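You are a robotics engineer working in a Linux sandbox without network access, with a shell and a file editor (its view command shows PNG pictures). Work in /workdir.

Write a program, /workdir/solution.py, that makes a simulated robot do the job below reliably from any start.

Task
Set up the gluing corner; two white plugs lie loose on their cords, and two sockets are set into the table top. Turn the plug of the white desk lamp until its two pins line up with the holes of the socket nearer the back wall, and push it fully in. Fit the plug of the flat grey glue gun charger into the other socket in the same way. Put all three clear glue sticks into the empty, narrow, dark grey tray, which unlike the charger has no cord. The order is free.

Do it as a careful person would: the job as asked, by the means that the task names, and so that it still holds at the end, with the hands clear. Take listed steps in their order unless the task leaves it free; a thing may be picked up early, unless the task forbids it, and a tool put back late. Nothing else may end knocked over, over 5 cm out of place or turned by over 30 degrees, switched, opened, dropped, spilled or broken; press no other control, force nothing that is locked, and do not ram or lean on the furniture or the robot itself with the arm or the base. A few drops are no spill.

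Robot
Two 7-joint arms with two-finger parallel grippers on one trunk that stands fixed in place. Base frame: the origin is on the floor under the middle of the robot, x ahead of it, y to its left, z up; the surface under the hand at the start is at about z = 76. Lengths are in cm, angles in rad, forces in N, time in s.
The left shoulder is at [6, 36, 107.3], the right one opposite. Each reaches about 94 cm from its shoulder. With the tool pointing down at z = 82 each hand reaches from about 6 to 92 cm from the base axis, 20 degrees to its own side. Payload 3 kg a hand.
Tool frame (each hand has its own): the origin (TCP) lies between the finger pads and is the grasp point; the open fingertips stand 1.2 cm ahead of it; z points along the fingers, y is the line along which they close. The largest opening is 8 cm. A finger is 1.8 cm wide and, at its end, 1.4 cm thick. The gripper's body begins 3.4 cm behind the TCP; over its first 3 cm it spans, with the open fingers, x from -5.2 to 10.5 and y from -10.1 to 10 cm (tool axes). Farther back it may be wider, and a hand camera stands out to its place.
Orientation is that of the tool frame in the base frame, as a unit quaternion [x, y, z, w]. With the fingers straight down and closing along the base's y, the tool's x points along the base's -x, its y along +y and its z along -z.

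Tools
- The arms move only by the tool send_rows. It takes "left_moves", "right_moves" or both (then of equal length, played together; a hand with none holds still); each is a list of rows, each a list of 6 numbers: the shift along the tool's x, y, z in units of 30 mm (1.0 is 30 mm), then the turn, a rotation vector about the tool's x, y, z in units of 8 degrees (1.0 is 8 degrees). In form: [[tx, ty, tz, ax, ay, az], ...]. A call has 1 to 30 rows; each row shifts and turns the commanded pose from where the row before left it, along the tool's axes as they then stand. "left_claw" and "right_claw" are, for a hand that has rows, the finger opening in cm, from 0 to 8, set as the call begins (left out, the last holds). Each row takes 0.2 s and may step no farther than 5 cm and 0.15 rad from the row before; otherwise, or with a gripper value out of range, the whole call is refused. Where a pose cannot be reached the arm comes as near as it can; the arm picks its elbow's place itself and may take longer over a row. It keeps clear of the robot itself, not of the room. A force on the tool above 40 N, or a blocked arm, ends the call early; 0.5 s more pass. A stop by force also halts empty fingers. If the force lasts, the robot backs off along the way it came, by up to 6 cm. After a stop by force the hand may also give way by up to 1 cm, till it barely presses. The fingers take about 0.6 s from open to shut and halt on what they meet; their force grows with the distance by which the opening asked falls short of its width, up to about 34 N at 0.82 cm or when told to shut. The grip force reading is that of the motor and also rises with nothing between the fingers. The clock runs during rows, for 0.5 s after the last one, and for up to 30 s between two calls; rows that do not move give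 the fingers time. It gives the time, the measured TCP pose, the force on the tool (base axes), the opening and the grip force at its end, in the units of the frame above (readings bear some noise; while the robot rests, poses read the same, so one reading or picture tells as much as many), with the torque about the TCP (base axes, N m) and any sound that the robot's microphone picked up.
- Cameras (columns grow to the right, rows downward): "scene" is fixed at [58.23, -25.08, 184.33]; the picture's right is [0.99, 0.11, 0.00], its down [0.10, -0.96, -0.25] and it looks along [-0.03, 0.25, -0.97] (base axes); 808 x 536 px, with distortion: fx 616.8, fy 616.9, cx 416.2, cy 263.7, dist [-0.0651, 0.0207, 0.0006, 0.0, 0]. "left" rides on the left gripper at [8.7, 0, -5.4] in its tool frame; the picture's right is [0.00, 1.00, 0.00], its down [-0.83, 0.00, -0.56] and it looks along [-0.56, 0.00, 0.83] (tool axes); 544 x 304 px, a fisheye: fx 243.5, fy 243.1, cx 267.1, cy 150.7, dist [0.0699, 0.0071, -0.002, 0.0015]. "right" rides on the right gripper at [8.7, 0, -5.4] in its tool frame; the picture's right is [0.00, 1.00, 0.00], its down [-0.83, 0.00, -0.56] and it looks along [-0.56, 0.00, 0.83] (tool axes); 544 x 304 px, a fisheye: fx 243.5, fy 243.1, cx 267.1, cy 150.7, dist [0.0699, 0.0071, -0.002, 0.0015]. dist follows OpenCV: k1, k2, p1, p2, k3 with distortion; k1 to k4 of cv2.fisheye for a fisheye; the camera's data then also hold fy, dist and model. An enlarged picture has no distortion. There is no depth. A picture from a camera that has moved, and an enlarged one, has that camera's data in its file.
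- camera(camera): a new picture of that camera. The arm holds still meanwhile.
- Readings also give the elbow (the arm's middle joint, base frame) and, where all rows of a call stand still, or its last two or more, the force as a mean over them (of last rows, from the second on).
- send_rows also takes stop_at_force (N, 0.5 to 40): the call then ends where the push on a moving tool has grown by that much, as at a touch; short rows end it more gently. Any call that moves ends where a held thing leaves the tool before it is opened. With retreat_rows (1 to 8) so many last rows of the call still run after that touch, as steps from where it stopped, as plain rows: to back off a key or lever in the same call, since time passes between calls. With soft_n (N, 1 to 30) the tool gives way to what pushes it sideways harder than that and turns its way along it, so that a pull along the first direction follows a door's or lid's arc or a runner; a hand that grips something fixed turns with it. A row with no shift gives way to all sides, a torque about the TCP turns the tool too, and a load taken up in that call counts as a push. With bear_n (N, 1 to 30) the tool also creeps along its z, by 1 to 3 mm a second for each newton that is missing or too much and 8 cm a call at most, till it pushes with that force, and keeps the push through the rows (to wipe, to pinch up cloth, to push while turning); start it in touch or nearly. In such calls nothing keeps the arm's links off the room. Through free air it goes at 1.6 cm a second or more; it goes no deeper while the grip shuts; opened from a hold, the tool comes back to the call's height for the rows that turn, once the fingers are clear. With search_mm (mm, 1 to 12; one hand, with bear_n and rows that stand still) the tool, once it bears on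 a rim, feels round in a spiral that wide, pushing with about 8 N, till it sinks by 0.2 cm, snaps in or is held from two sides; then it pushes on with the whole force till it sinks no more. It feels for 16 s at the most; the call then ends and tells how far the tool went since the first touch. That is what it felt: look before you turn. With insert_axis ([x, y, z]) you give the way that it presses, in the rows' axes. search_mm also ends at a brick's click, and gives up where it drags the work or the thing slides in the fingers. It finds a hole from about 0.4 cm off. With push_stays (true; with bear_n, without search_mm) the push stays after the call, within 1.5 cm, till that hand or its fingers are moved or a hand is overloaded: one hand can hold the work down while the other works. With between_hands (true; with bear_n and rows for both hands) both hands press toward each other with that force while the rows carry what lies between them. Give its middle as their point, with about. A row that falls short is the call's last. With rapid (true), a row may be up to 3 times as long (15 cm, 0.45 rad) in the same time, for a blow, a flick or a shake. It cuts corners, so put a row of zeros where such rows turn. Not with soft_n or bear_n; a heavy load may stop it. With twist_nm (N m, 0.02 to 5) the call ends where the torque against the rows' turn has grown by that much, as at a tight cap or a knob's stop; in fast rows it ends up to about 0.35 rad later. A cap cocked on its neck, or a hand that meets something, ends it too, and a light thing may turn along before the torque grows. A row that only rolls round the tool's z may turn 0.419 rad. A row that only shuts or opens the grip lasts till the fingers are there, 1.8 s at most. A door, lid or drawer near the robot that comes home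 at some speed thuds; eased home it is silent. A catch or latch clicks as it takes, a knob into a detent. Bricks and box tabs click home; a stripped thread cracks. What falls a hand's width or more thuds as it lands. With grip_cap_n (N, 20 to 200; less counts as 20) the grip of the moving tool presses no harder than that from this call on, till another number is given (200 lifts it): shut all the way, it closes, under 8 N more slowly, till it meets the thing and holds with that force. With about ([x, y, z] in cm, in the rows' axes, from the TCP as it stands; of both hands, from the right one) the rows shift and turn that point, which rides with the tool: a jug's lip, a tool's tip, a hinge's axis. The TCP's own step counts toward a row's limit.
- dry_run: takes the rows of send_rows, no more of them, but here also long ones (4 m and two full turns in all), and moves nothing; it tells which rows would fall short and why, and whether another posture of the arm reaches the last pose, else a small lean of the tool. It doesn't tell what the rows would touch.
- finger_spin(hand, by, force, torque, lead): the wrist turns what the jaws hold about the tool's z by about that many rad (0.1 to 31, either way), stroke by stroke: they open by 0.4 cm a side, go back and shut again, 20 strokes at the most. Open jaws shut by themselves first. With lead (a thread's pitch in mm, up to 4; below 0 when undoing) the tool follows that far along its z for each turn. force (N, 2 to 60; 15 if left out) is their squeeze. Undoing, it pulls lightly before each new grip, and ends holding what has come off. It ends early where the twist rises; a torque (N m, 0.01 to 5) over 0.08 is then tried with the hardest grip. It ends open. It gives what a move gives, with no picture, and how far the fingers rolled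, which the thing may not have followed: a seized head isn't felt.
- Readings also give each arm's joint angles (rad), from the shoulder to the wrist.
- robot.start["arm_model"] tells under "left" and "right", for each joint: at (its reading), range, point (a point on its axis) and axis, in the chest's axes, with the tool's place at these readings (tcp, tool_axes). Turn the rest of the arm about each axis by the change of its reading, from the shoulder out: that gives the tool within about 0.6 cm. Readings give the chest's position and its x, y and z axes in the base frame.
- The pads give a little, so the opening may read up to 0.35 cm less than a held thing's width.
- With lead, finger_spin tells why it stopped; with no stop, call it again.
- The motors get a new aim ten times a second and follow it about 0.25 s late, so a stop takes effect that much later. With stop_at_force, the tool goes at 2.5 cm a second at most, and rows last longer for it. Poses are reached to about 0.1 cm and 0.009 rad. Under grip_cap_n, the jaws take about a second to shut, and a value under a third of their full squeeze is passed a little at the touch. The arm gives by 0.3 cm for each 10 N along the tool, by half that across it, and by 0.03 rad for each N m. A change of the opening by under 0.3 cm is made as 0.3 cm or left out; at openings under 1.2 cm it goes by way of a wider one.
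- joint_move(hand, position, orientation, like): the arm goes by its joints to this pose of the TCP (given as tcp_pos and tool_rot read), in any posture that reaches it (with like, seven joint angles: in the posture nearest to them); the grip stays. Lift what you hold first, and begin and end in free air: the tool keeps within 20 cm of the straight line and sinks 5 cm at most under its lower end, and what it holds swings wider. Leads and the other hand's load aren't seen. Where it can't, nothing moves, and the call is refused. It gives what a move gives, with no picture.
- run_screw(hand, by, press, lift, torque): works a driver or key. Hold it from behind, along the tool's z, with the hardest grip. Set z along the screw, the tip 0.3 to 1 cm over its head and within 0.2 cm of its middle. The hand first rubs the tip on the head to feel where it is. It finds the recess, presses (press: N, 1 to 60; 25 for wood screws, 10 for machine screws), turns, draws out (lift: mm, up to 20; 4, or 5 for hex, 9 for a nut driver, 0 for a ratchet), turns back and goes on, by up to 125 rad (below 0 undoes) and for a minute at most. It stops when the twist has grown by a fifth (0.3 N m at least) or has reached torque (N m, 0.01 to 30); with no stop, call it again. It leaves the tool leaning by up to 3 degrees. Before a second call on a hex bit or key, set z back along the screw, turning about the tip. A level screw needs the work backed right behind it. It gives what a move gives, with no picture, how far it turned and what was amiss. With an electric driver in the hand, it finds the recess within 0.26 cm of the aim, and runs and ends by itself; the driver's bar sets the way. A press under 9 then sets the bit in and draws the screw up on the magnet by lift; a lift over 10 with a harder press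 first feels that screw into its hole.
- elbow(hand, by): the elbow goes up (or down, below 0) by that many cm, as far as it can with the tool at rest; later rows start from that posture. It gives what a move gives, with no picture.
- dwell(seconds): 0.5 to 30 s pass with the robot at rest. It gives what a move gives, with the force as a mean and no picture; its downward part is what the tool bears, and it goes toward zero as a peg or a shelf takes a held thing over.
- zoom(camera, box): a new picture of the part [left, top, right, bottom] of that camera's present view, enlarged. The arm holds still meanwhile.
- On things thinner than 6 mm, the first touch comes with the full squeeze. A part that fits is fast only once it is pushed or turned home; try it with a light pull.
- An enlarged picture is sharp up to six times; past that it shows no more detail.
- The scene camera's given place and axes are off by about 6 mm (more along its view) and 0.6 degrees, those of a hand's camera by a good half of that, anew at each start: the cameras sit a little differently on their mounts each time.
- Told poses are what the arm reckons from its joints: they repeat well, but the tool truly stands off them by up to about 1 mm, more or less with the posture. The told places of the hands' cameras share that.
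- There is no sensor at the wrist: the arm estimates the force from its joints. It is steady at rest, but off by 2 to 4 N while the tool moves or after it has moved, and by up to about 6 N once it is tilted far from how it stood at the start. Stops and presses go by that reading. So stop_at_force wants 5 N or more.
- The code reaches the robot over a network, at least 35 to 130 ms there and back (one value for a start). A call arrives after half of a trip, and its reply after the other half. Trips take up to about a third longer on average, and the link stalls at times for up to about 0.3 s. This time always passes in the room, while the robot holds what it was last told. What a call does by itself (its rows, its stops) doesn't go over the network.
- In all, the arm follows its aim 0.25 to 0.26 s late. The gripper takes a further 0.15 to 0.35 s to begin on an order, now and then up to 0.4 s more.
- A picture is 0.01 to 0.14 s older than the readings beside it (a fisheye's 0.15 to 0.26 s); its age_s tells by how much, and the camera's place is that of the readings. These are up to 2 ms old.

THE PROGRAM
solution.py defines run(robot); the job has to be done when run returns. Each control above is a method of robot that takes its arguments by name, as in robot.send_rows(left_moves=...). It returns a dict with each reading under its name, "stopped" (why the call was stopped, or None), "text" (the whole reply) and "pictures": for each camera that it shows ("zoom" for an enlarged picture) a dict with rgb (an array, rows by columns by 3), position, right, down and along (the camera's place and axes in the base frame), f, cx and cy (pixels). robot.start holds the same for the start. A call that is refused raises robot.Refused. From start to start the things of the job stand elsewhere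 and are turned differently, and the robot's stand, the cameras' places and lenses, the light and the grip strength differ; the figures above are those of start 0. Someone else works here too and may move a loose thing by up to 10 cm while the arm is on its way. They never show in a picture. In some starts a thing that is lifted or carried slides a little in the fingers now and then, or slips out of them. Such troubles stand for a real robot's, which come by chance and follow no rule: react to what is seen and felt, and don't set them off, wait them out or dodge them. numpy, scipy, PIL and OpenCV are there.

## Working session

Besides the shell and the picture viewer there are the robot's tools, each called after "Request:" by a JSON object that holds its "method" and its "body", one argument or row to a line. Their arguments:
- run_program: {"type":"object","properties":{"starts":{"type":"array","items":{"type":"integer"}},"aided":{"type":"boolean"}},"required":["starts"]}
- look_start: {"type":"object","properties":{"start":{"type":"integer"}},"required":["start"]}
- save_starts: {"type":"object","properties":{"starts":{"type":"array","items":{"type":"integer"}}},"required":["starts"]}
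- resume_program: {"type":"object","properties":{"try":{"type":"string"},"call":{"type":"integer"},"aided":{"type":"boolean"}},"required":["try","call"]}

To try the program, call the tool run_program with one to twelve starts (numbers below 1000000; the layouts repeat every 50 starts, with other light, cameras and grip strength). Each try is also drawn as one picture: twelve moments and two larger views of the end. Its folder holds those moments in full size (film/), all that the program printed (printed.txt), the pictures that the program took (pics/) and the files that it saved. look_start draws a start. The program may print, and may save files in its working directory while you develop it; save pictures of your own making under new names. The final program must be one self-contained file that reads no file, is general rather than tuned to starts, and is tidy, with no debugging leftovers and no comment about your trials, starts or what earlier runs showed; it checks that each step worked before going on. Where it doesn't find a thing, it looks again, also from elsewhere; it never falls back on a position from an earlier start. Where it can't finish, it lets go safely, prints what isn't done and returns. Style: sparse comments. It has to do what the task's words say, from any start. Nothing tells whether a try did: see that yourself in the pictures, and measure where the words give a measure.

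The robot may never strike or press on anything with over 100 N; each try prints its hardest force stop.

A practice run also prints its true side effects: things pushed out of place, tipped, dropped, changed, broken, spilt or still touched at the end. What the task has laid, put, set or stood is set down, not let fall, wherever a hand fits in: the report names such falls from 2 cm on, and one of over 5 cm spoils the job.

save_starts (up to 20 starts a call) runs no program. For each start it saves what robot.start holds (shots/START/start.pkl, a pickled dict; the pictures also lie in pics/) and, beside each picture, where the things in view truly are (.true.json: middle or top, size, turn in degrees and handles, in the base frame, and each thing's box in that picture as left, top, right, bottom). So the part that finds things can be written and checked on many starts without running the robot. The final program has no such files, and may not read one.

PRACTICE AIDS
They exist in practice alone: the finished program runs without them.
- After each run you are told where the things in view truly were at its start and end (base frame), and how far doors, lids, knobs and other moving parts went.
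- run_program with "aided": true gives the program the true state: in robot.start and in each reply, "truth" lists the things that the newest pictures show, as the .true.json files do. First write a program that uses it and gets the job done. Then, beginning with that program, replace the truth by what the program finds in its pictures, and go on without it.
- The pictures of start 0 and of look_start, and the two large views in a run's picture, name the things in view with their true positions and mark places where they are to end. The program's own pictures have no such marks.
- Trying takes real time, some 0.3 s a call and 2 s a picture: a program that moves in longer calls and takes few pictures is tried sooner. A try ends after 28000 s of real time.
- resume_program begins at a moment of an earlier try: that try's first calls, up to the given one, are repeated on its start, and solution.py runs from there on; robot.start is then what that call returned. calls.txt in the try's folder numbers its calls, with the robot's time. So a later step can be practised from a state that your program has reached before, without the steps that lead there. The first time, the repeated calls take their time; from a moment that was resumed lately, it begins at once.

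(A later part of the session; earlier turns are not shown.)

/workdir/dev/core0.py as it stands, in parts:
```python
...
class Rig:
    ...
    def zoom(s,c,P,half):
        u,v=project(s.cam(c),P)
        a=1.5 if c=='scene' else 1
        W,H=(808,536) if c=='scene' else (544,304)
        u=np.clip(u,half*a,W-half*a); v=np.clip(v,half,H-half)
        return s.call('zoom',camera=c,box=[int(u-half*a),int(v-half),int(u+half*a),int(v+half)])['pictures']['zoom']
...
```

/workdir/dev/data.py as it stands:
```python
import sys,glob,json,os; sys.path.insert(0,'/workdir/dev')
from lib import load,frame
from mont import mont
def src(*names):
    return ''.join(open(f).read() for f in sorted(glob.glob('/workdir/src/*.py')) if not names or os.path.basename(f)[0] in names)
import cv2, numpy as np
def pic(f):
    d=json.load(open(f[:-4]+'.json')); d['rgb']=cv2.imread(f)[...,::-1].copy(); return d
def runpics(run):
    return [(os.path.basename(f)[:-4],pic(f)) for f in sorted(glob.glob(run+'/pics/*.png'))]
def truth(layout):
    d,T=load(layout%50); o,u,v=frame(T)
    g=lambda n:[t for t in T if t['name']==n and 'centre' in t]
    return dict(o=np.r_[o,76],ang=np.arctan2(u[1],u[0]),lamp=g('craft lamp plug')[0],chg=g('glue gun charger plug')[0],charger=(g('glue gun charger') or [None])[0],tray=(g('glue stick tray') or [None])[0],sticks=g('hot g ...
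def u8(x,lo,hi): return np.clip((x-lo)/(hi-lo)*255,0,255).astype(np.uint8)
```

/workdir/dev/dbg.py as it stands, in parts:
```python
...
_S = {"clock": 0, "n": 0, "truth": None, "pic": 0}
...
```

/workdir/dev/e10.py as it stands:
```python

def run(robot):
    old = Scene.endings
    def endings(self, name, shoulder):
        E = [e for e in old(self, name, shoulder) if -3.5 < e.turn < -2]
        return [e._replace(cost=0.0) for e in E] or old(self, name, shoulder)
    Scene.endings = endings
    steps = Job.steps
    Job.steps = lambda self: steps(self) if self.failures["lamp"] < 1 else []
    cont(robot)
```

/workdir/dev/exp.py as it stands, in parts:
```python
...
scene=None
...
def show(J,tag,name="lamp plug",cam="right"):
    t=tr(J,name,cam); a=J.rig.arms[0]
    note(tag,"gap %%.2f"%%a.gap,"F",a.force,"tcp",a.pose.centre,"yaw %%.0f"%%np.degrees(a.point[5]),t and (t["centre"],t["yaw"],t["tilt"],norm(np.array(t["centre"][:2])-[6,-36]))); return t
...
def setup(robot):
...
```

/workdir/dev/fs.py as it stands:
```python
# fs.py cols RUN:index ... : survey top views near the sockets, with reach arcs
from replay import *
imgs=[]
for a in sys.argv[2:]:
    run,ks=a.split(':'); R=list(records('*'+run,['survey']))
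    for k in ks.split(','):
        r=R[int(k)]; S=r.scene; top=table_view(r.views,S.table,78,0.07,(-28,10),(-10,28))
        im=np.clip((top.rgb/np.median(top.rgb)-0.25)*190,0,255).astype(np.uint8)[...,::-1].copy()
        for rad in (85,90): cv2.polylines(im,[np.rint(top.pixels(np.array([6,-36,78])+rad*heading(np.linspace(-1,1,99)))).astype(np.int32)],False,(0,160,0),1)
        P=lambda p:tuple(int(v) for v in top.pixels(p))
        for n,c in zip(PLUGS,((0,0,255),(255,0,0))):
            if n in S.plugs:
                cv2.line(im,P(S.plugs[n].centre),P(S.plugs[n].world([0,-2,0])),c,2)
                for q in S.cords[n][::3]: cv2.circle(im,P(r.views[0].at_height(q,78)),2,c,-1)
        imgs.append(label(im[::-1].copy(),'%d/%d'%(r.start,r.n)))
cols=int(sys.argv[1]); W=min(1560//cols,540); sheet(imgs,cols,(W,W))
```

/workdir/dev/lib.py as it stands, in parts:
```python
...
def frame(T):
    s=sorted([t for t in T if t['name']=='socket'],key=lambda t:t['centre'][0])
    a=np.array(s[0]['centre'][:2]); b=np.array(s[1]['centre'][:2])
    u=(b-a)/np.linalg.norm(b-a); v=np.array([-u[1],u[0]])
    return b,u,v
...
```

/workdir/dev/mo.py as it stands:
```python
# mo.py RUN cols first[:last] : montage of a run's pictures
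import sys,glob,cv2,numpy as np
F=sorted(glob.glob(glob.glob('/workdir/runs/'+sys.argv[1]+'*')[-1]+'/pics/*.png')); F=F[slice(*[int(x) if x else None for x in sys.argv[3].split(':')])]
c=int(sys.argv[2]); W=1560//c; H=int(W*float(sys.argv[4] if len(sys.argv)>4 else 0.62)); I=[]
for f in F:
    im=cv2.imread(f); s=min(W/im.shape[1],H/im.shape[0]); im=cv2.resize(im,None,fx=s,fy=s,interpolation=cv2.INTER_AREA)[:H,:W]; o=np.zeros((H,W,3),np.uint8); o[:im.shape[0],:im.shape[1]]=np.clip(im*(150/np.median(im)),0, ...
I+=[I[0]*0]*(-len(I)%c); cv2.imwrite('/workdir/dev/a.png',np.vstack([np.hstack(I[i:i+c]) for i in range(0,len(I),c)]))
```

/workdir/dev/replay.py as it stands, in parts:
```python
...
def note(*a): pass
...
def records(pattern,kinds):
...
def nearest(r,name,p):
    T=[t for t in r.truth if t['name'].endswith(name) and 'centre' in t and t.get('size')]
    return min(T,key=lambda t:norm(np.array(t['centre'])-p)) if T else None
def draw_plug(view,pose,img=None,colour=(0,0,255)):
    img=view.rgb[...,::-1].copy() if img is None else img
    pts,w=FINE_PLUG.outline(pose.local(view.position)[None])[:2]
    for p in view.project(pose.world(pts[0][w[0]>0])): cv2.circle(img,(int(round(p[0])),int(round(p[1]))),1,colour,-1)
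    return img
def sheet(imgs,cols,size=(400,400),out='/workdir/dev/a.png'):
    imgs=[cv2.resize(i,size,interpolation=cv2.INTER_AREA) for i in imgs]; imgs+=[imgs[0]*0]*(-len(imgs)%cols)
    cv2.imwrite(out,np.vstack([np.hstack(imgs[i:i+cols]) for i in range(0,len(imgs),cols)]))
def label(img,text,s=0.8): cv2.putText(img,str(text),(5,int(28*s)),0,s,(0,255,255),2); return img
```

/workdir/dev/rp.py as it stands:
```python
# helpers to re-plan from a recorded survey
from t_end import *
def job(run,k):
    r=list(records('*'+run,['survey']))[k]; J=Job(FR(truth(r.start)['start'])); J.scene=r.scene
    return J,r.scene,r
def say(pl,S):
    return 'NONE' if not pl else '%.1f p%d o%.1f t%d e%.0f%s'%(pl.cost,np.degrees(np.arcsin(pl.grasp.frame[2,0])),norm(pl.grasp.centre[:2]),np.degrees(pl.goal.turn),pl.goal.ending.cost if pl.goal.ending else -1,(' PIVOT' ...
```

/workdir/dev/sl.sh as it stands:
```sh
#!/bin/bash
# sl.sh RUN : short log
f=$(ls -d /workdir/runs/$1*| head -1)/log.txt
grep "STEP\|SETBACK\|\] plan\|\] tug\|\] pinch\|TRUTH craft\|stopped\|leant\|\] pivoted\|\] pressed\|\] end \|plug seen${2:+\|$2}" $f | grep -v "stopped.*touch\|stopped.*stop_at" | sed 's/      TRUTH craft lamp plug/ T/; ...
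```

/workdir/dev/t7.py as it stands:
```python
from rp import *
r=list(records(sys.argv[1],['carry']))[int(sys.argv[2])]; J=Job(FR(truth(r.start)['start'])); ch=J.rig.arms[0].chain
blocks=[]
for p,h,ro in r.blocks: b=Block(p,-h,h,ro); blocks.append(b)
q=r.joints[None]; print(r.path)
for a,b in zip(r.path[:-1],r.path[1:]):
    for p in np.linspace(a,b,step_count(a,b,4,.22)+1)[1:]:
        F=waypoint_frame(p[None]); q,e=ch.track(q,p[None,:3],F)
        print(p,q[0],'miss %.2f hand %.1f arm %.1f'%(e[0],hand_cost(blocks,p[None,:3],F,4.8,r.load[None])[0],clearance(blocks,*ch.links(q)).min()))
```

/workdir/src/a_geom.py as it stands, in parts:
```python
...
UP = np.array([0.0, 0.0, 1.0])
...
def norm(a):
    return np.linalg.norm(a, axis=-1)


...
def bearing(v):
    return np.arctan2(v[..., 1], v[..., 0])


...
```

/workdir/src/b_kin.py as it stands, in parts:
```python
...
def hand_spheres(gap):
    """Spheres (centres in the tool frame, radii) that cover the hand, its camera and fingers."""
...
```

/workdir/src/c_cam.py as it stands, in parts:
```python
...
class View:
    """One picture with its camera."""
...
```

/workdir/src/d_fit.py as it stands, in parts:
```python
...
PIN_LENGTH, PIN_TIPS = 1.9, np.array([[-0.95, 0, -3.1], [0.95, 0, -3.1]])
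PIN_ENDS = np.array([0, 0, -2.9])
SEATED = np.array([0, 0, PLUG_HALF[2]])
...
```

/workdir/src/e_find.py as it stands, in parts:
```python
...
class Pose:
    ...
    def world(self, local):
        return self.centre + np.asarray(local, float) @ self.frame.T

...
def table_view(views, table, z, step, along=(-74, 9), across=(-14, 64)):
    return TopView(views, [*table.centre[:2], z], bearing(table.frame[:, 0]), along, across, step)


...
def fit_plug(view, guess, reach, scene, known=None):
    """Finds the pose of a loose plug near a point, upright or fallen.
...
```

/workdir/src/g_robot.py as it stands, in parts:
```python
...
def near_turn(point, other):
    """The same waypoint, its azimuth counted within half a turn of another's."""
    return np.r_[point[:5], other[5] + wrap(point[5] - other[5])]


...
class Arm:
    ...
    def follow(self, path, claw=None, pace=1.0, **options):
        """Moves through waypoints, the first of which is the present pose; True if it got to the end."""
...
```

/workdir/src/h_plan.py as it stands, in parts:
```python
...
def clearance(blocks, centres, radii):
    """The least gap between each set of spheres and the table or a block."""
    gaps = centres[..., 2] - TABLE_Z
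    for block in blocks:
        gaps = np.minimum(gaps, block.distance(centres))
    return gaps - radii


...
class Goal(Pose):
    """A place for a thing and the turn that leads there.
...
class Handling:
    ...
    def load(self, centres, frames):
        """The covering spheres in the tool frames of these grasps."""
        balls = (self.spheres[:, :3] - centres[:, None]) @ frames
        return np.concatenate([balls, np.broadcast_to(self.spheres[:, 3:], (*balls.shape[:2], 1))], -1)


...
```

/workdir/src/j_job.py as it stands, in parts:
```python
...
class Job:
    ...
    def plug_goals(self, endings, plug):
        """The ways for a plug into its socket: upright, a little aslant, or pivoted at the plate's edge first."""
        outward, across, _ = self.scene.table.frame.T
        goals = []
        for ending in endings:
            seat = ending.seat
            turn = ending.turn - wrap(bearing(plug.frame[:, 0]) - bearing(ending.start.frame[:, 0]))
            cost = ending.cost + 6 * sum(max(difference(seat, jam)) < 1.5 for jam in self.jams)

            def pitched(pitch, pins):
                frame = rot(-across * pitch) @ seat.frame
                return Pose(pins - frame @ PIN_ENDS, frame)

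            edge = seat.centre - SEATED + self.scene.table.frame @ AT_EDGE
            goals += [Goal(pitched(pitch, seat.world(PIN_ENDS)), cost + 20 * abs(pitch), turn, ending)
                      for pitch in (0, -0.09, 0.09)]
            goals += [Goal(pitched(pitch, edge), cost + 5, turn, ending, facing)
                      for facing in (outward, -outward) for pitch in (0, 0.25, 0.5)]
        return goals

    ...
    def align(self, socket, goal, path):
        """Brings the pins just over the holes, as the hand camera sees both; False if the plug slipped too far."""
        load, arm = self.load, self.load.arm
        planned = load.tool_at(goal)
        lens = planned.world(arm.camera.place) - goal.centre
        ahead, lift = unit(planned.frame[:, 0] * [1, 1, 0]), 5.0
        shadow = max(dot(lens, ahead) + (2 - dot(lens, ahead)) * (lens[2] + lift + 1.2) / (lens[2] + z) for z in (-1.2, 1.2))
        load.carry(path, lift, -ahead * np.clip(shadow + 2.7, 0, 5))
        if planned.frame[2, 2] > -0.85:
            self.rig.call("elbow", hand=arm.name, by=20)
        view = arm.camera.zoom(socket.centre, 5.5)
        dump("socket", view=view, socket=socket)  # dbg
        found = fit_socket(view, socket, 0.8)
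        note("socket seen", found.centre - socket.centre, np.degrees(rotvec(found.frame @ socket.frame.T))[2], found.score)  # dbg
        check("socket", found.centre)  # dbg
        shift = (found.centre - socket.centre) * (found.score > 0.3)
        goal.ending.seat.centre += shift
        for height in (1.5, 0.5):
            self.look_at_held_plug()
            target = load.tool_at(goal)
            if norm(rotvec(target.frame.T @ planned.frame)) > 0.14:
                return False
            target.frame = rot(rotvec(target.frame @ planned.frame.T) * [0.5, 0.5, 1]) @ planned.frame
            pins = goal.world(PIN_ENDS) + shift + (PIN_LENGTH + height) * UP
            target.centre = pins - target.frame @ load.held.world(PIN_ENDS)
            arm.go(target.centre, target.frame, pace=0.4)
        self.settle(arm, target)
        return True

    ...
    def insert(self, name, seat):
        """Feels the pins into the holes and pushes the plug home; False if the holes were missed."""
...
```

```bash
cd /workdir && python3 - <<'E'
import sys; sys.path.insert(0,'dev'); from ed import *
sub(J,'''            goals += [Goal(pitched(pitch, seat.world(PIN_ENDS)), cost + 20 * abs(pitch), turn, ending)
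                      for pitch in (0, -0.09, 0.09)]''','''            goals += [Goal(pitched(pitch, seat.world(PIN_ENDS + short * UP)), cost + 20 * (abs(pitch) + short), turn, ending)
                      for pitch in (0, -0.09, 0.09) for short in (0, 0.6)]''')
sub(J,'''pins = goal.world(PIN_ENDS) + shift + (PIN_LENGTH + height) * UP''','''pins = goal.ending.seat.world(PIN_ENDS) + (PIN_LENGTH + height) * UP''')
sub(J,'''        shift = (found.centre - socket.centre) * (found.score > 0.3)
        goal.ending.seat.centre += shift
''','''        goal.ending.seat.centre = (found if found.score > 0.3 else socket).world(SEATED)
''')
E
grep -n "^\[2[0-9] " runs/040_start305/log.txt | head -3 | cut -c1-80; sed -n 64,76p runs/040_start305/calls.txt; python3 dev/exp.py dev/e10.py 040_start305 1
```

```text
16:[25 104s] lamps (((-3.40 25.40 -0.90) -178 0.85) ((-28.80 -19.20 11.10) -127 
17:[26 104s] boxes (2.02 0.86 1.36) (1.07 1.67 0.71)
18:[26 104s] plugs (((-11.00 3.00) 1.01 11.90 -5.90 21.00 18.00) ((-20.00 0.00) 
64 98.9 s send_rows
65 100.3 s send_rows
66 104.5 s send_rows
67 104.6 s camera
68 104.7 s zoom
69 104.7 s zoom
70 104.8 s zoom
71 104.8 s zoom
72 104.9 s zoom
73 105.0 s zoom
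74 107.3 s zoom
75 123.0 s send_rows
76 123.0 s zoom
```

Request:
{"method": "resume_program", "body": {
  "try": "040_start305",
  "call": 66,
  "aided": true
}}

```text
start 305: the program ran to its end; ended at 168 s after 40 calls; force stops 0; side effects: none; picture: runs/042_start305/film.png
truly, at the start (base frame, cm): glue gun charger plug middle [67.6, 2.5, 78.1], turned 169.0 degrees; socket middle [74.8, -16.9, 75.8], turned -87.0 degrees; craft lamp plug middle [85.9, -12.4, 78.0], turned -101.0 degrees; socket middle [94.2, -15.9, 75.8], turned -87.0 degrees; hot glue stick middle [42.0, 3.2, 76.3], turned 132.0 degrees; glue stick tray top [29.6, 19.0, 76.2], turned 108.0 degrees; hot glue stick middle [27.6, -10.4, 76.3], turned -132.0 degrees; hot glue stick middle [41.2, 20.8, 76.3], turned -51.0 degrees; silicone glue mat middle [56.1, 24.7, 76.1], turned -84.0 degrees; polishing cloth middle [74.4, -53.2, 88.3], its own corners [[60.9, -40.8, 88.3], [61.9, -65.7, 88.3], [87.1, -65.0, 88.3], [86.1, -40.1, 88.4]], 100% lying open; glue stick tray middle [29.6, 19.0, 76.9], turned 108.0 degrees; glue gun switch middle [34.1, 48.5, 89.1], slid to 0.0 (shut 0.0, open 0.7); lamp arm middle [83.0, 30.3, 117.2], turned to -60.0 degrees (shut -60.0, open 60.0); spray paint button middle [94.0, -38.9, 104.4], slid to -0.0 (shut 0.0, open 0.2); cordless glue gun middle [34.3, 44.8, 82.4], turned -87.0 degrees; silver spray paint middle [94.0, -38.9, 95.8], turned -87.0 degrees
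truly, at the end (base frame, cm): glue gun charger plug middle [74.8, -16.9, 77.2], turned -87.0 degrees; socket middle [74.8, -16.9, 75.8], turned -87.0 degrees; craft lamp plug middle [84.1, -13.0, 78.1], turned -120.0 degrees; socket middle [94.2, -15.9, 75.8], turned -87.0 degrees; hot glue stick middle [42.0, 3.2, 76.3], turned 132.0 degrees; glue stick tray top [29.6, 19.0, 76.2], turned 108.0 degrees; hot glue stick middle [27.6, -10.4, 76.3], turned -132.0 degrees; hot glue stick middle [41.2, 20.8, 76.3], turned -51.0 degrees; glue gun switch middle [34.1, 48.5, 89.1], slid to 0.0 (shut 0.0, open 0.7); cordless glue gun middle [34.3, 44.8, 82.4], turned -87.0 degrees; jewelled butterfly candle holder middle [55.5, 59.4, 77.8], turned 157.0 degrees; polishing cloth middle [74.4, -53.2, 88.3], its own corners [[60.9, -40.8, 88.3], [61.9, -65.7, 88.3], [87.1, -65.0, 88.3], [86.1, -40.1, 88.4]], 100% lying open; large rhinestone sheet middle [53.5, 69.0, 76.0], turned -69.0 degrees; silicone glue mat middle [56.1, 24.7, 76.1], turned -84.0 degrees; tweezers middle [49.3, 76.8, 76.5], turned 10.0 degrees; tweezers leg middle [48.6, 77.1, 76.4], turned to -0.0 degrees (shut 0.0, open 4.0)
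truly, parts that move: glue gun switch slides from 0 (shut) to 7 (open) mm: 0 at the start, 0 to 0 on the way, 0 at the end; lamp arm turns from -60 (shut) to 60 (open) degrees: -60 at the start, -60 to -60 on the way, -60 at the end; spray paint button slides from 0 (shut) to 2 (open) mm: -0 at the start, -0 to -0 on the way, -0 at the end; glue gun trigger slides from 0 (shut) to 8 (open) mm: -0 at the start, -0 to -0 on the way, -0 at the end; lamp key slides from 0 (shut) to 2 (open) mm: -0 at the start, -0 to -0 on the way, -0 at the end; tweezers leg turns from 0 (shut) to 4 (open) degrees: -0 at the start, -0 to -0 on the way, -0 at the end
Setback (lamp): the thing cannot be carried there in this grasp
["the lamp's plug is not in its socket"]
```

```bash
cd /workdir && dev/sl.sh 042 'strand\|endings\|lamps'; python3 dev/mo.py 042_start305 6 -24: 0.8
```

```text
[7] lamps (((-3.40 25.40 -0.90) -178 0.85) ((-28.80 -19.20 11.10) -129 0.40))
[8]  T err [-0.14 0.07 0.03] z 78.20 yaw err 1.11 tilt 30.66 true 29
[8] STEP lamp
[8] endings 14.23 ((-154 23.17 23.17 [-5.35 1.61]) (206 18.08 18.08 [-5.35 1.61]) (26 14.23 14.23 [-5.35 1.61]) (-334 58
[8] plan 18.04 grasp [0.00 1.50 0.32] -30.00 skew 0.00 goal [-0.26 -0.00 1.19] turn -153.99
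[11] plug seen [0.02 -0.03 0.24] 0.31 13.93
[11]  T err [-0.41 0.10 0.16] z 78.20 yaw err 1.28 tilt 13.93 true 29
[13] plug seen [0.43 0.25 0.18] 0.37 26.76
[13]  T err [0.24 0.25 0.17] z 78.20 yaw err -1.02 tilt 26.76 true 29
[13] plan 27.25 grasp [0.00 1.10 0.42] -30.00 skew -22.00 goal [-0.26 -0.00 1.19] turn -150.01
[15] plug seen [-0.38 -0.05 -0.26] 0.38 26.86
[15]  T err [-0.14 0.25 -0.08] z 78.20 yaw err 0.27 tilt 26.86 true 29
[15] plan 20.70 grasp [0.00 1.10 0.42] -30.00 skew -11.00 goal [-0.26 -0.00 1.19] turn -152.27
[19]  T err [0.02 0.07 0.09] z 78.20 yaw err -4.50 tilt 24.26 true 27
[21]  T err [-0.03 0.05 0.13] z 80.60 yaw err -1.73 tilt 24.80 true 26
[21] SETBACK the thing cannot be carried there in this grasp
[34] lamps (((-3.40 25.40 -0.90) -178 0.85) ((-28.80 -19.20 11.10) -127 0.41))
[35]  T err [-0.76 0.02 0.19] z 78.10 yaw err -1.19 tilt 7.94 true 26
```

View /workdir/dev/a.png

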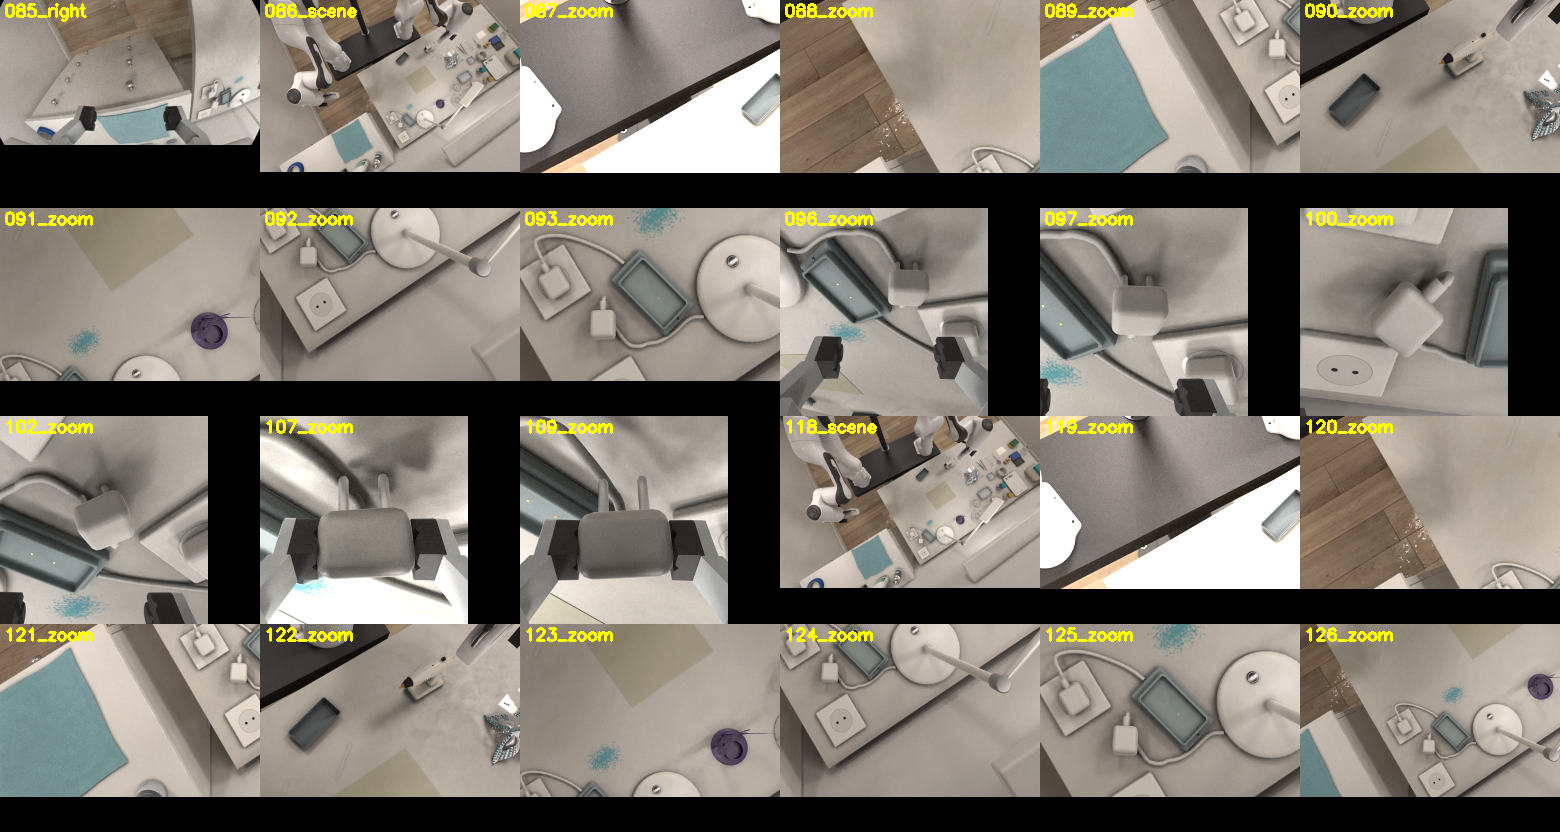

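```bash
cd /workdir/dev && grep "carry cost" ../runs/042_start305/log.txt; cat >> t7.py <<'E'
balls,radii,body=hand_spheres(4.8); W=balls@F[0].T+p[:3]; g=clearance(blocks,W,radii)
for k in np.argsort(g)[:5]: print(balls[k],W[k],g[k],k<body)
E
python3 t7.py 042_start305 -1 | tail -8
```

```text
[22 146s] carry cost 21.12 0.04 turn -3.13
[ 84.05 -13.53  82.5    0.22  -0.03  -0.63] [ 0.07  1.23  0.37  0.81 -0.16  1.05 -2.25] miss 0.00 hand 0.0 arm 11.2
[ 84.01 -13.48  82.5    0.21  -0.04  -0.66] [ 0.07  1.21  0.36  0.84 -0.17  1.03 -2.21] miss 0.00 hand 0.0 arm 11.5
[ 84.01 -13.48  79.57   0.21  -0.04  -0.66] [ 0.08  1.28  0.36  0.8  -0.17  1.01 -2.22] miss 0.00 hand 1.2 arm 10.0
[0.5 3.4 0.8] [ 82.37 -16.24  78.1 ] 1.7023290044954735 False
[-0.5  3.4  0.8] [ 81.58 -15.64  78.19] 1.7931169637864088 False
[0.5 2.8 0.8] [ 82.74 -15.78  78.21] 1.8146730918922374 False
[-0.5  2.8  0.8] [ 81.94 -15.18  78.31] 1.9054610511831727 False
[0.5 3.4 0. ] [ 82.34 -16.41  78.88] 2.4848168009193814 False
```

```bash
cd /workdir && sed -n 78,86p runs/040_start305/calls.txt; cat > dev/e11.py <<'E'

def run(robot):
    J = setup(robot); arm = J.rig.arms[0]
    P = np.array([arm.point, [88.47,-14.89,82.5,0.14,-0.32,-1.87],[92.86,-16.02,82.5,0.05,-0.61,-3.11],[92.86,-16.02,80.6,0.05,-0.61,-3.11]])
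    for k in range(3):
        arm.follow([near_turn(arm.point, P[k]), P[k+1]], pace=0.5); show(J, "step")
        J.rig.overhead.zoom(J.scene.table.world([-3,8,0]), 14); note([ (t["centre"],t["yaw"]) for t in _S["truth"] if t["name"]=="craft lamp"])
E
python3 dev/exp.py dev/e11.py 040_start305 1
```

```text
78 127.6 s send_rows
79 129.3 s send_rows
80 129.3 s zoom
81 131.2 s send_rows
82 131.2 s zoom
83 132.9 s send_rows
84 134.3 s send_rows
85 135.8 s send_rows
86 137.0 s send_rows
```

Request:
{"method": "resume_program", "body": {
  "try": "040_start305",
  "call": 82,
  "aided": true
}}

```text
start 305: the program ran to its end; ended at 143 s after 13 calls; force stops 0; side effects: task lamp plug is still touched; picture: runs/043_start305/film.png
truly, at the start (base frame, cm): glue gun charger plug middle [67.6, 2.5, 78.1], turned 169.0 degrees; socket middle [74.8, -16.9, 75.8], turned -87.0 degrees; craft lamp plug middle [85.9, -12.4, 78.0], turned -101.0 degrees; socket middle [94.2, -15.9, 75.8], turned -87.0 degrees; hot glue stick middle [42.0, 3.2, 76.3], turned 132.0 degrees; glue stick tray top [29.6, 19.0, 76.2], turned 108.0 degrees; hot glue stick middle [27.6, -10.4, 76.3], turned -132.0 degrees; hot glue stick middle [41.2, 20.8, 76.3], turned -51.0 degrees; silicone glue mat middle [56.1, 24.7, 76.1], turned -84.0 degrees; polishing cloth middle [74.4, -53.2, 88.3], its own corners [[60.9, -40.8, 88.3], [61.9, -65.7, 88.3], [87.1, -65.0, 88.3], [86.1, -40.1, 88.4]], 100% lying open; glue stick tray middle [29.6, 19.0, 76.9], turned 108.0 degrees; glue gun switch middle [34.1, 48.5, 89.1], slid to 0.0 (shut 0.0, open 0.7); lamp arm middle [83.0, 30.3, 117.2], turned to -60.0 degrees (shut -60.0, open 60.0); spray paint button middle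 [94.0, -38.9, 104.4], slid to -0.0 (shut 0.0, open 0.2); cordless glue gun middle [34.3, 44.8, 82.4], turned -87.0 degrees; silver spray paint middle [94.0, -38.9, 95.8], turned -87.0 degrees
truly, at the end (base frame, cm): glue gun charger plug middle [74.8, -16.9, 77.2], turned -87.0 degrees; socket middle [74.8, -16.9, 75.8], turned -87.0 degrees; craft lamp plug middle [94.1, -16.1, 79.4], turned 96.0 degrees; socket middle [94.2, -15.9, 75.8], turned -87.0 degrees; hot glue stick middle [42.0, 3.2, 76.3], turned 132.0 degrees; glue stick tray top [29.6, 19.0, 76.2], turned 108.0 degrees; hot glue stick middle [27.6, -10.4, 76.3], turned -132.0 degrees; hot glue stick middle [41.2, 20.8, 76.3], turned -51.0 degrees; craft lamp cord middle [94.0, -8.8, 77.6]; glue gun charger middle [83.4, -4.4, 77.0], turned -163.0 degrees; glue gun switch middle [34.1, 48.5, 89.1], slid to 0.0 (shut 0.0, open 0.7); glue gun charger cord middle [71.3, -12.1, 77.1]; cordless glue gun middle [34.3, 44.8, 82.4], turned -87.0 degrees; craft lamp middle [89.9, 8.9, 95.9], turned -87.0 degrees; lamp key middle [85.1, 8.7, 78.0], slid to -0.0 (shut 0.0, open 0.2); silver spray paint middle [94.0, -38.9, 95.8], turned -87.0 degrees
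truly, parts that move: glue gun switch slides from 0 (shut) to 7 (open) mm: 0 at the start, 0 to 0 on the way, 0 at the end; lamp arm turns from -60 (shut) to 60 (open) degrees: -60 at the start, -60 to -60 on the way, -60 at the end; spray paint button slides from 0 (shut) to 2 (open) mm: -0 at the start, -0 to -0 on the way, -0 at the end; tweezers leg turns from 0 (shut) to 4 (open) degrees: -0 at the start, -0 to -0 on the way, -0 at the end; lamp key slides from 0 (shut) to 2 (open) mm: -0 at the start, -0 to -0 on the way, -0 at the end
```

```bash
cd /workdir && cat runs/043*/log.txt; python3 dev/mo.py 043_start305 3 -6: 0.66
```

```text
[2 137s] step gap 3.71 F [-0.40 1.10 -1.80] tcp [88.44 -14.94 82.48] yaw -107 ((89.00 -14.50 80.90) 166.00 23 85.74)
[3 137s] (((89.90 8.90 95.90) -87.00))
[5 142s] step gap 3.71 F [-3.40 3.70 -3.70] tcp [92.81 -15.92 82.52] yaw -179 ((93.90 -15.80 81.20) 96.00 6 90.19)
[6 142s] (((89.90 8.90 95.90) -87.00))
[8 142s] step gap 3.71 F [-0.10 2.10 -1.60] tcp [92.96 -16.06 80.79] yaw -178 ((94.10 -16.00 79.40) 96.00 6 90.34)
[9 142s] (((89.90 8.90 95.90) -87.00))
```

View /workdir/dev/a.png

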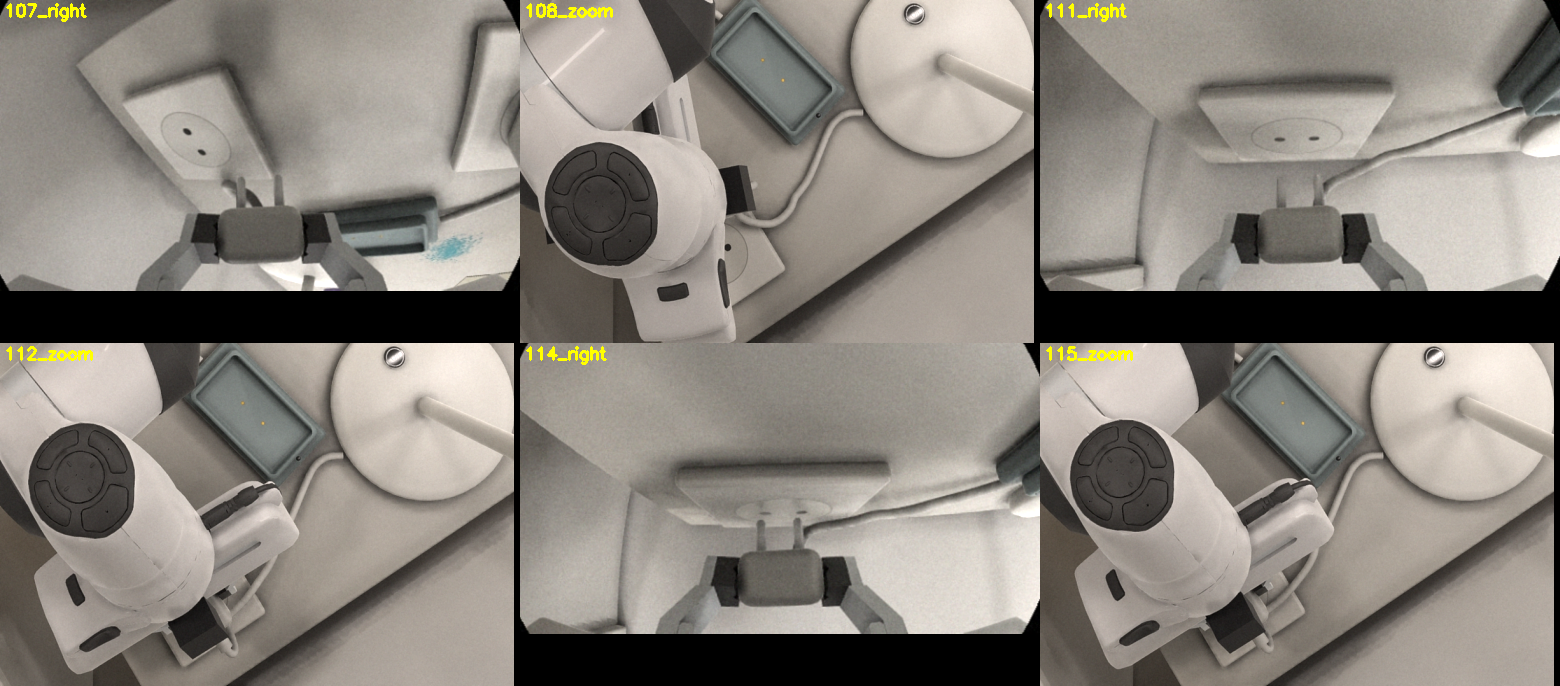

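```bash
cd /workdir/dev && cat > t8.py <<'E'
from rp import *
J,S,r=job('040_start305',1); out=[]
for n in (112,115):
    f='/workdir/runs/043_start305/pics/%d_zoom'%n; d=json.load(open(f+'.json')); d['rgb']=cv2.imread(f+'.png')[...,::-1]; print(d.keys())
    v=View(d); v.position=r.views[0].position; w=View(truth(5)['start']['pictures']['scene']) 
    top=table_view([v],S.table,77.4,0.03,(-8,10),(-6,12))
    out.append(np.clip((top.rgb/np.median(top.rgb)-0.25)*190,0,255).astype(np.uint8)[::-1,:,::-1].copy())
sheet(out,2,(600,600))
E
python3 t8.py
```

```text
dict_keys(['position', 'right', 'down', 'along', 'f', 'cx', 'cy', 'age_s', 'rgb'])
dict_keys(['position', 'right', 'down', 'along', 'f', 'cx', 'cy', 'age_s', 'rgb'])
```

View /workdir/dev/a.png

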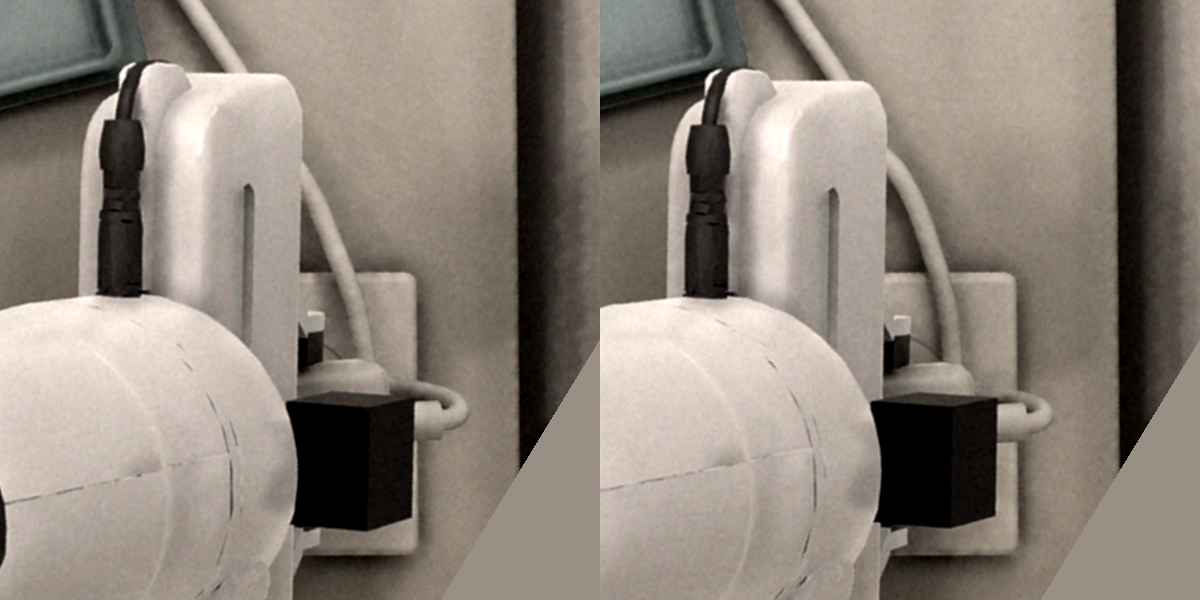

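```bash
cd /workdir && dev/sl.sh 041_start382 | sed -n 1,40p; cd dev; python3 fs.py 4 041_start382:0,1,2,3,4,5,6 041_start388:0,1,2,3,4
```

```text
[18]  T err [-0.06 -0.13 0.11] z 78.10 yaw err 0.46 tilt 2.30 true 2
[18] STEP lamp
[20] plug seen [0.11 -0.32 0.16] 0.44 1.92
[20]  T err [0.06 -0.46 0.27] z 78.10 yaw err -0.32 tilt 1.92 true 2
[20] SETBACK the cord cannot be reached
[30]  T err [-0.05 -0.12 0.11] z 78.10 yaw err 0.59 tilt 1.81 true 2
[30] STEP charger
[30] plan 2.64 grasp [0.00 0.00 0.70] 18.00 skew 0.00 goal [-19.50 -0.00 1.20] turn -148.63
[32] plug seen [0.08 0.25 0.21] 0.51 2.10
[32] plan 2.16 grasp [0.00 0.60 0.55] 18.00 skew 0.00 goal [-19.50 -0.00 1.20] turn -147.48
[55] end 1.87 [7.30 2.72 3.28] True
[67]  T err [-0.07 -0.12 0.12] z 78.10 yaw err 0.52 tilt 2.21 true 2
[67] STEP lamp
[69] plug seen [0.21 -0.25 0.19] 0.45 1.55
[69]  T err [0.16 -0.39 0.32] z 78.10 yaw err -0.30 tilt 1.55 true 2
[69] tug [-2.26 4.32 1.60] [-11.61 7.85 1.60] 10.30 138.00 0.00
[74] pinch 2.50 0.49
[77] tugged 0.50
[91]  T err [0.01 -0.13 -0.10] z 77.90 yaw err -3.30 tilt 64.94 true 66
[91] STEP lamp
[93] plug seen [0.25 -0.15 0.17] 0.30 66.37
[93]  T err [0.26 -0.29 0.08] z 77.90 yaw err 0.73 tilt 66.37 true 66
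[93] tug [-4.29 9.90 1.60] [-13.64 13.43 1.60] 9.90 128.00 0.00
[98] pinch 2.50 0.00
[100]     row 2  changed by as much as was asked; the commanded pose now l
[102] pinch 0.80 0.00
[104]     row 1  changed by as much as was asked; the commanded pose now l
[106] pinch -0.80 0.00
[119]  T err [-0.01 -0.08 -0.15] z 77.90 yaw err -3.19 tilt 66.55 true 67
[119] STEP lamp
[121] plug seen [0.35 -0.18 0.11] 0.30 67.56
[121]  T err [0.34 -0.27 -0.03] z 77.90 yaw err -9.60 tilt 67.56 true 67
[121] tug [-3.73 8.16 1.60] [-12.85 4.05 1.60] 9.03 128.00 0.00
[126] pinch 2.50 0.00
[130] pinch 0.80 0.49
[132]     row 1  changed by as much as was asked; the commanded pose now l
[133] tugged 0.49
[146]  T err [-0.07 -0.17 0.26] z 77.80 yaw err -95.91 tilt 76.05 true 90
[146] STEP lamp
[146] plan 34.94 grasp [1.74 -0.00 0.62] 75.00 skew 0.00 goal [-12.02 1.83 2.07] turn -60.00
```

View /workdir/dev/a.png

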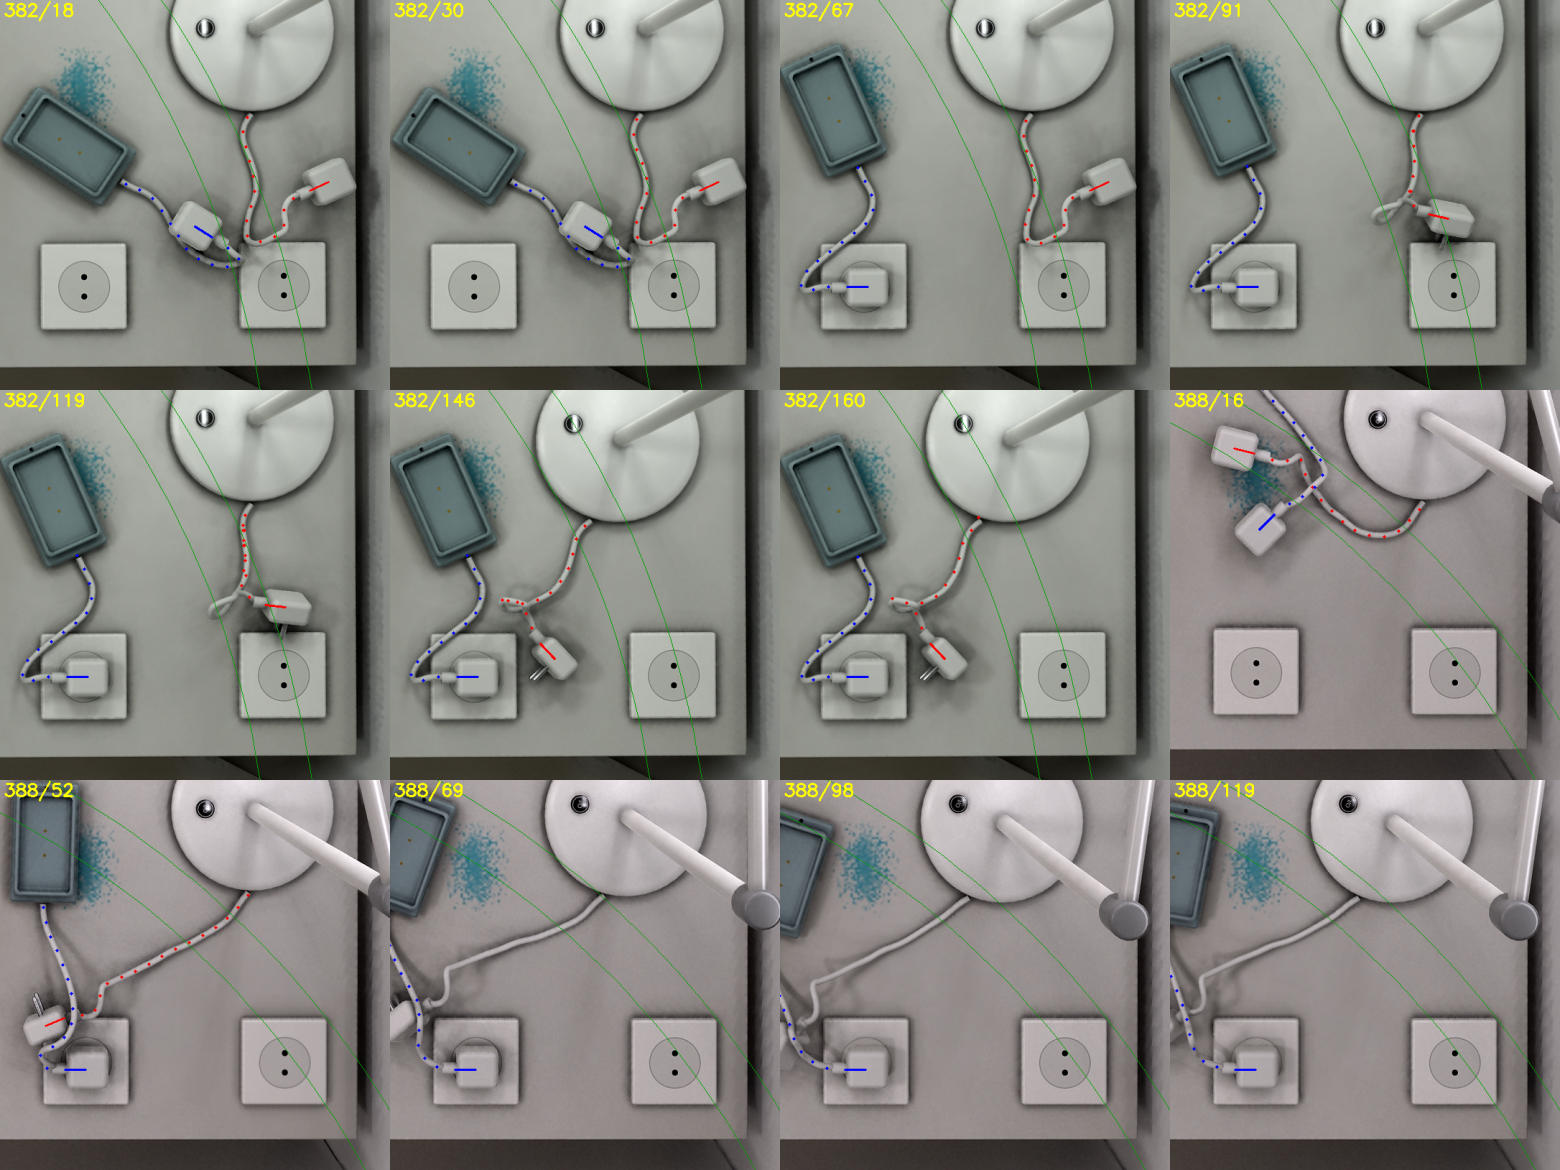

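```bash
cd /workdir/dev && cat > t9.py <<'E'
from replay import *
from multiprocessing import Pool
def one(a):
    run,n=a; r=[r for r in records(run,['plug']) if r.n==n][0]
    f=fit_plug(r.view,r.plug.centre,1.6,r.scene,bearing(r.plug.frame[:,0])); t=nearest(r,'plug',f.centre)
    im=np.clip((r.view.rgb/np.median(r.view.rgb)-0.25)*190,0,255).astype(np.uint8)[...,::-1].copy()
    draw_plug(r.view,r.plug,im,(255,0,0)); draw_plug(r.view,f,im)
    return label(im,'%s/%d %.2f t%d/%d'%(run[-3:],n,f.score,np.degrees(f.tilt),t['tilt']),0.6)
L=[(run,r.n) for run in sys.argv[1:] for r in records(run,['plug']) if nearest(r,'plug',r.plug.centre) and norm(nearest(r,'plug',r.plug.centre)['centre']-r.plug.centre)<4 and nearest(r,'plug',r.plug.centre)['tilt']>32]
with Pool(2) as p: sheet(p.map(one,L[:12]),4,(390,390))
E
OMP_NUM_THREADS=1 python3 t9.py 041_start356 041_start382 041_start388
```

```text
(no output)
```

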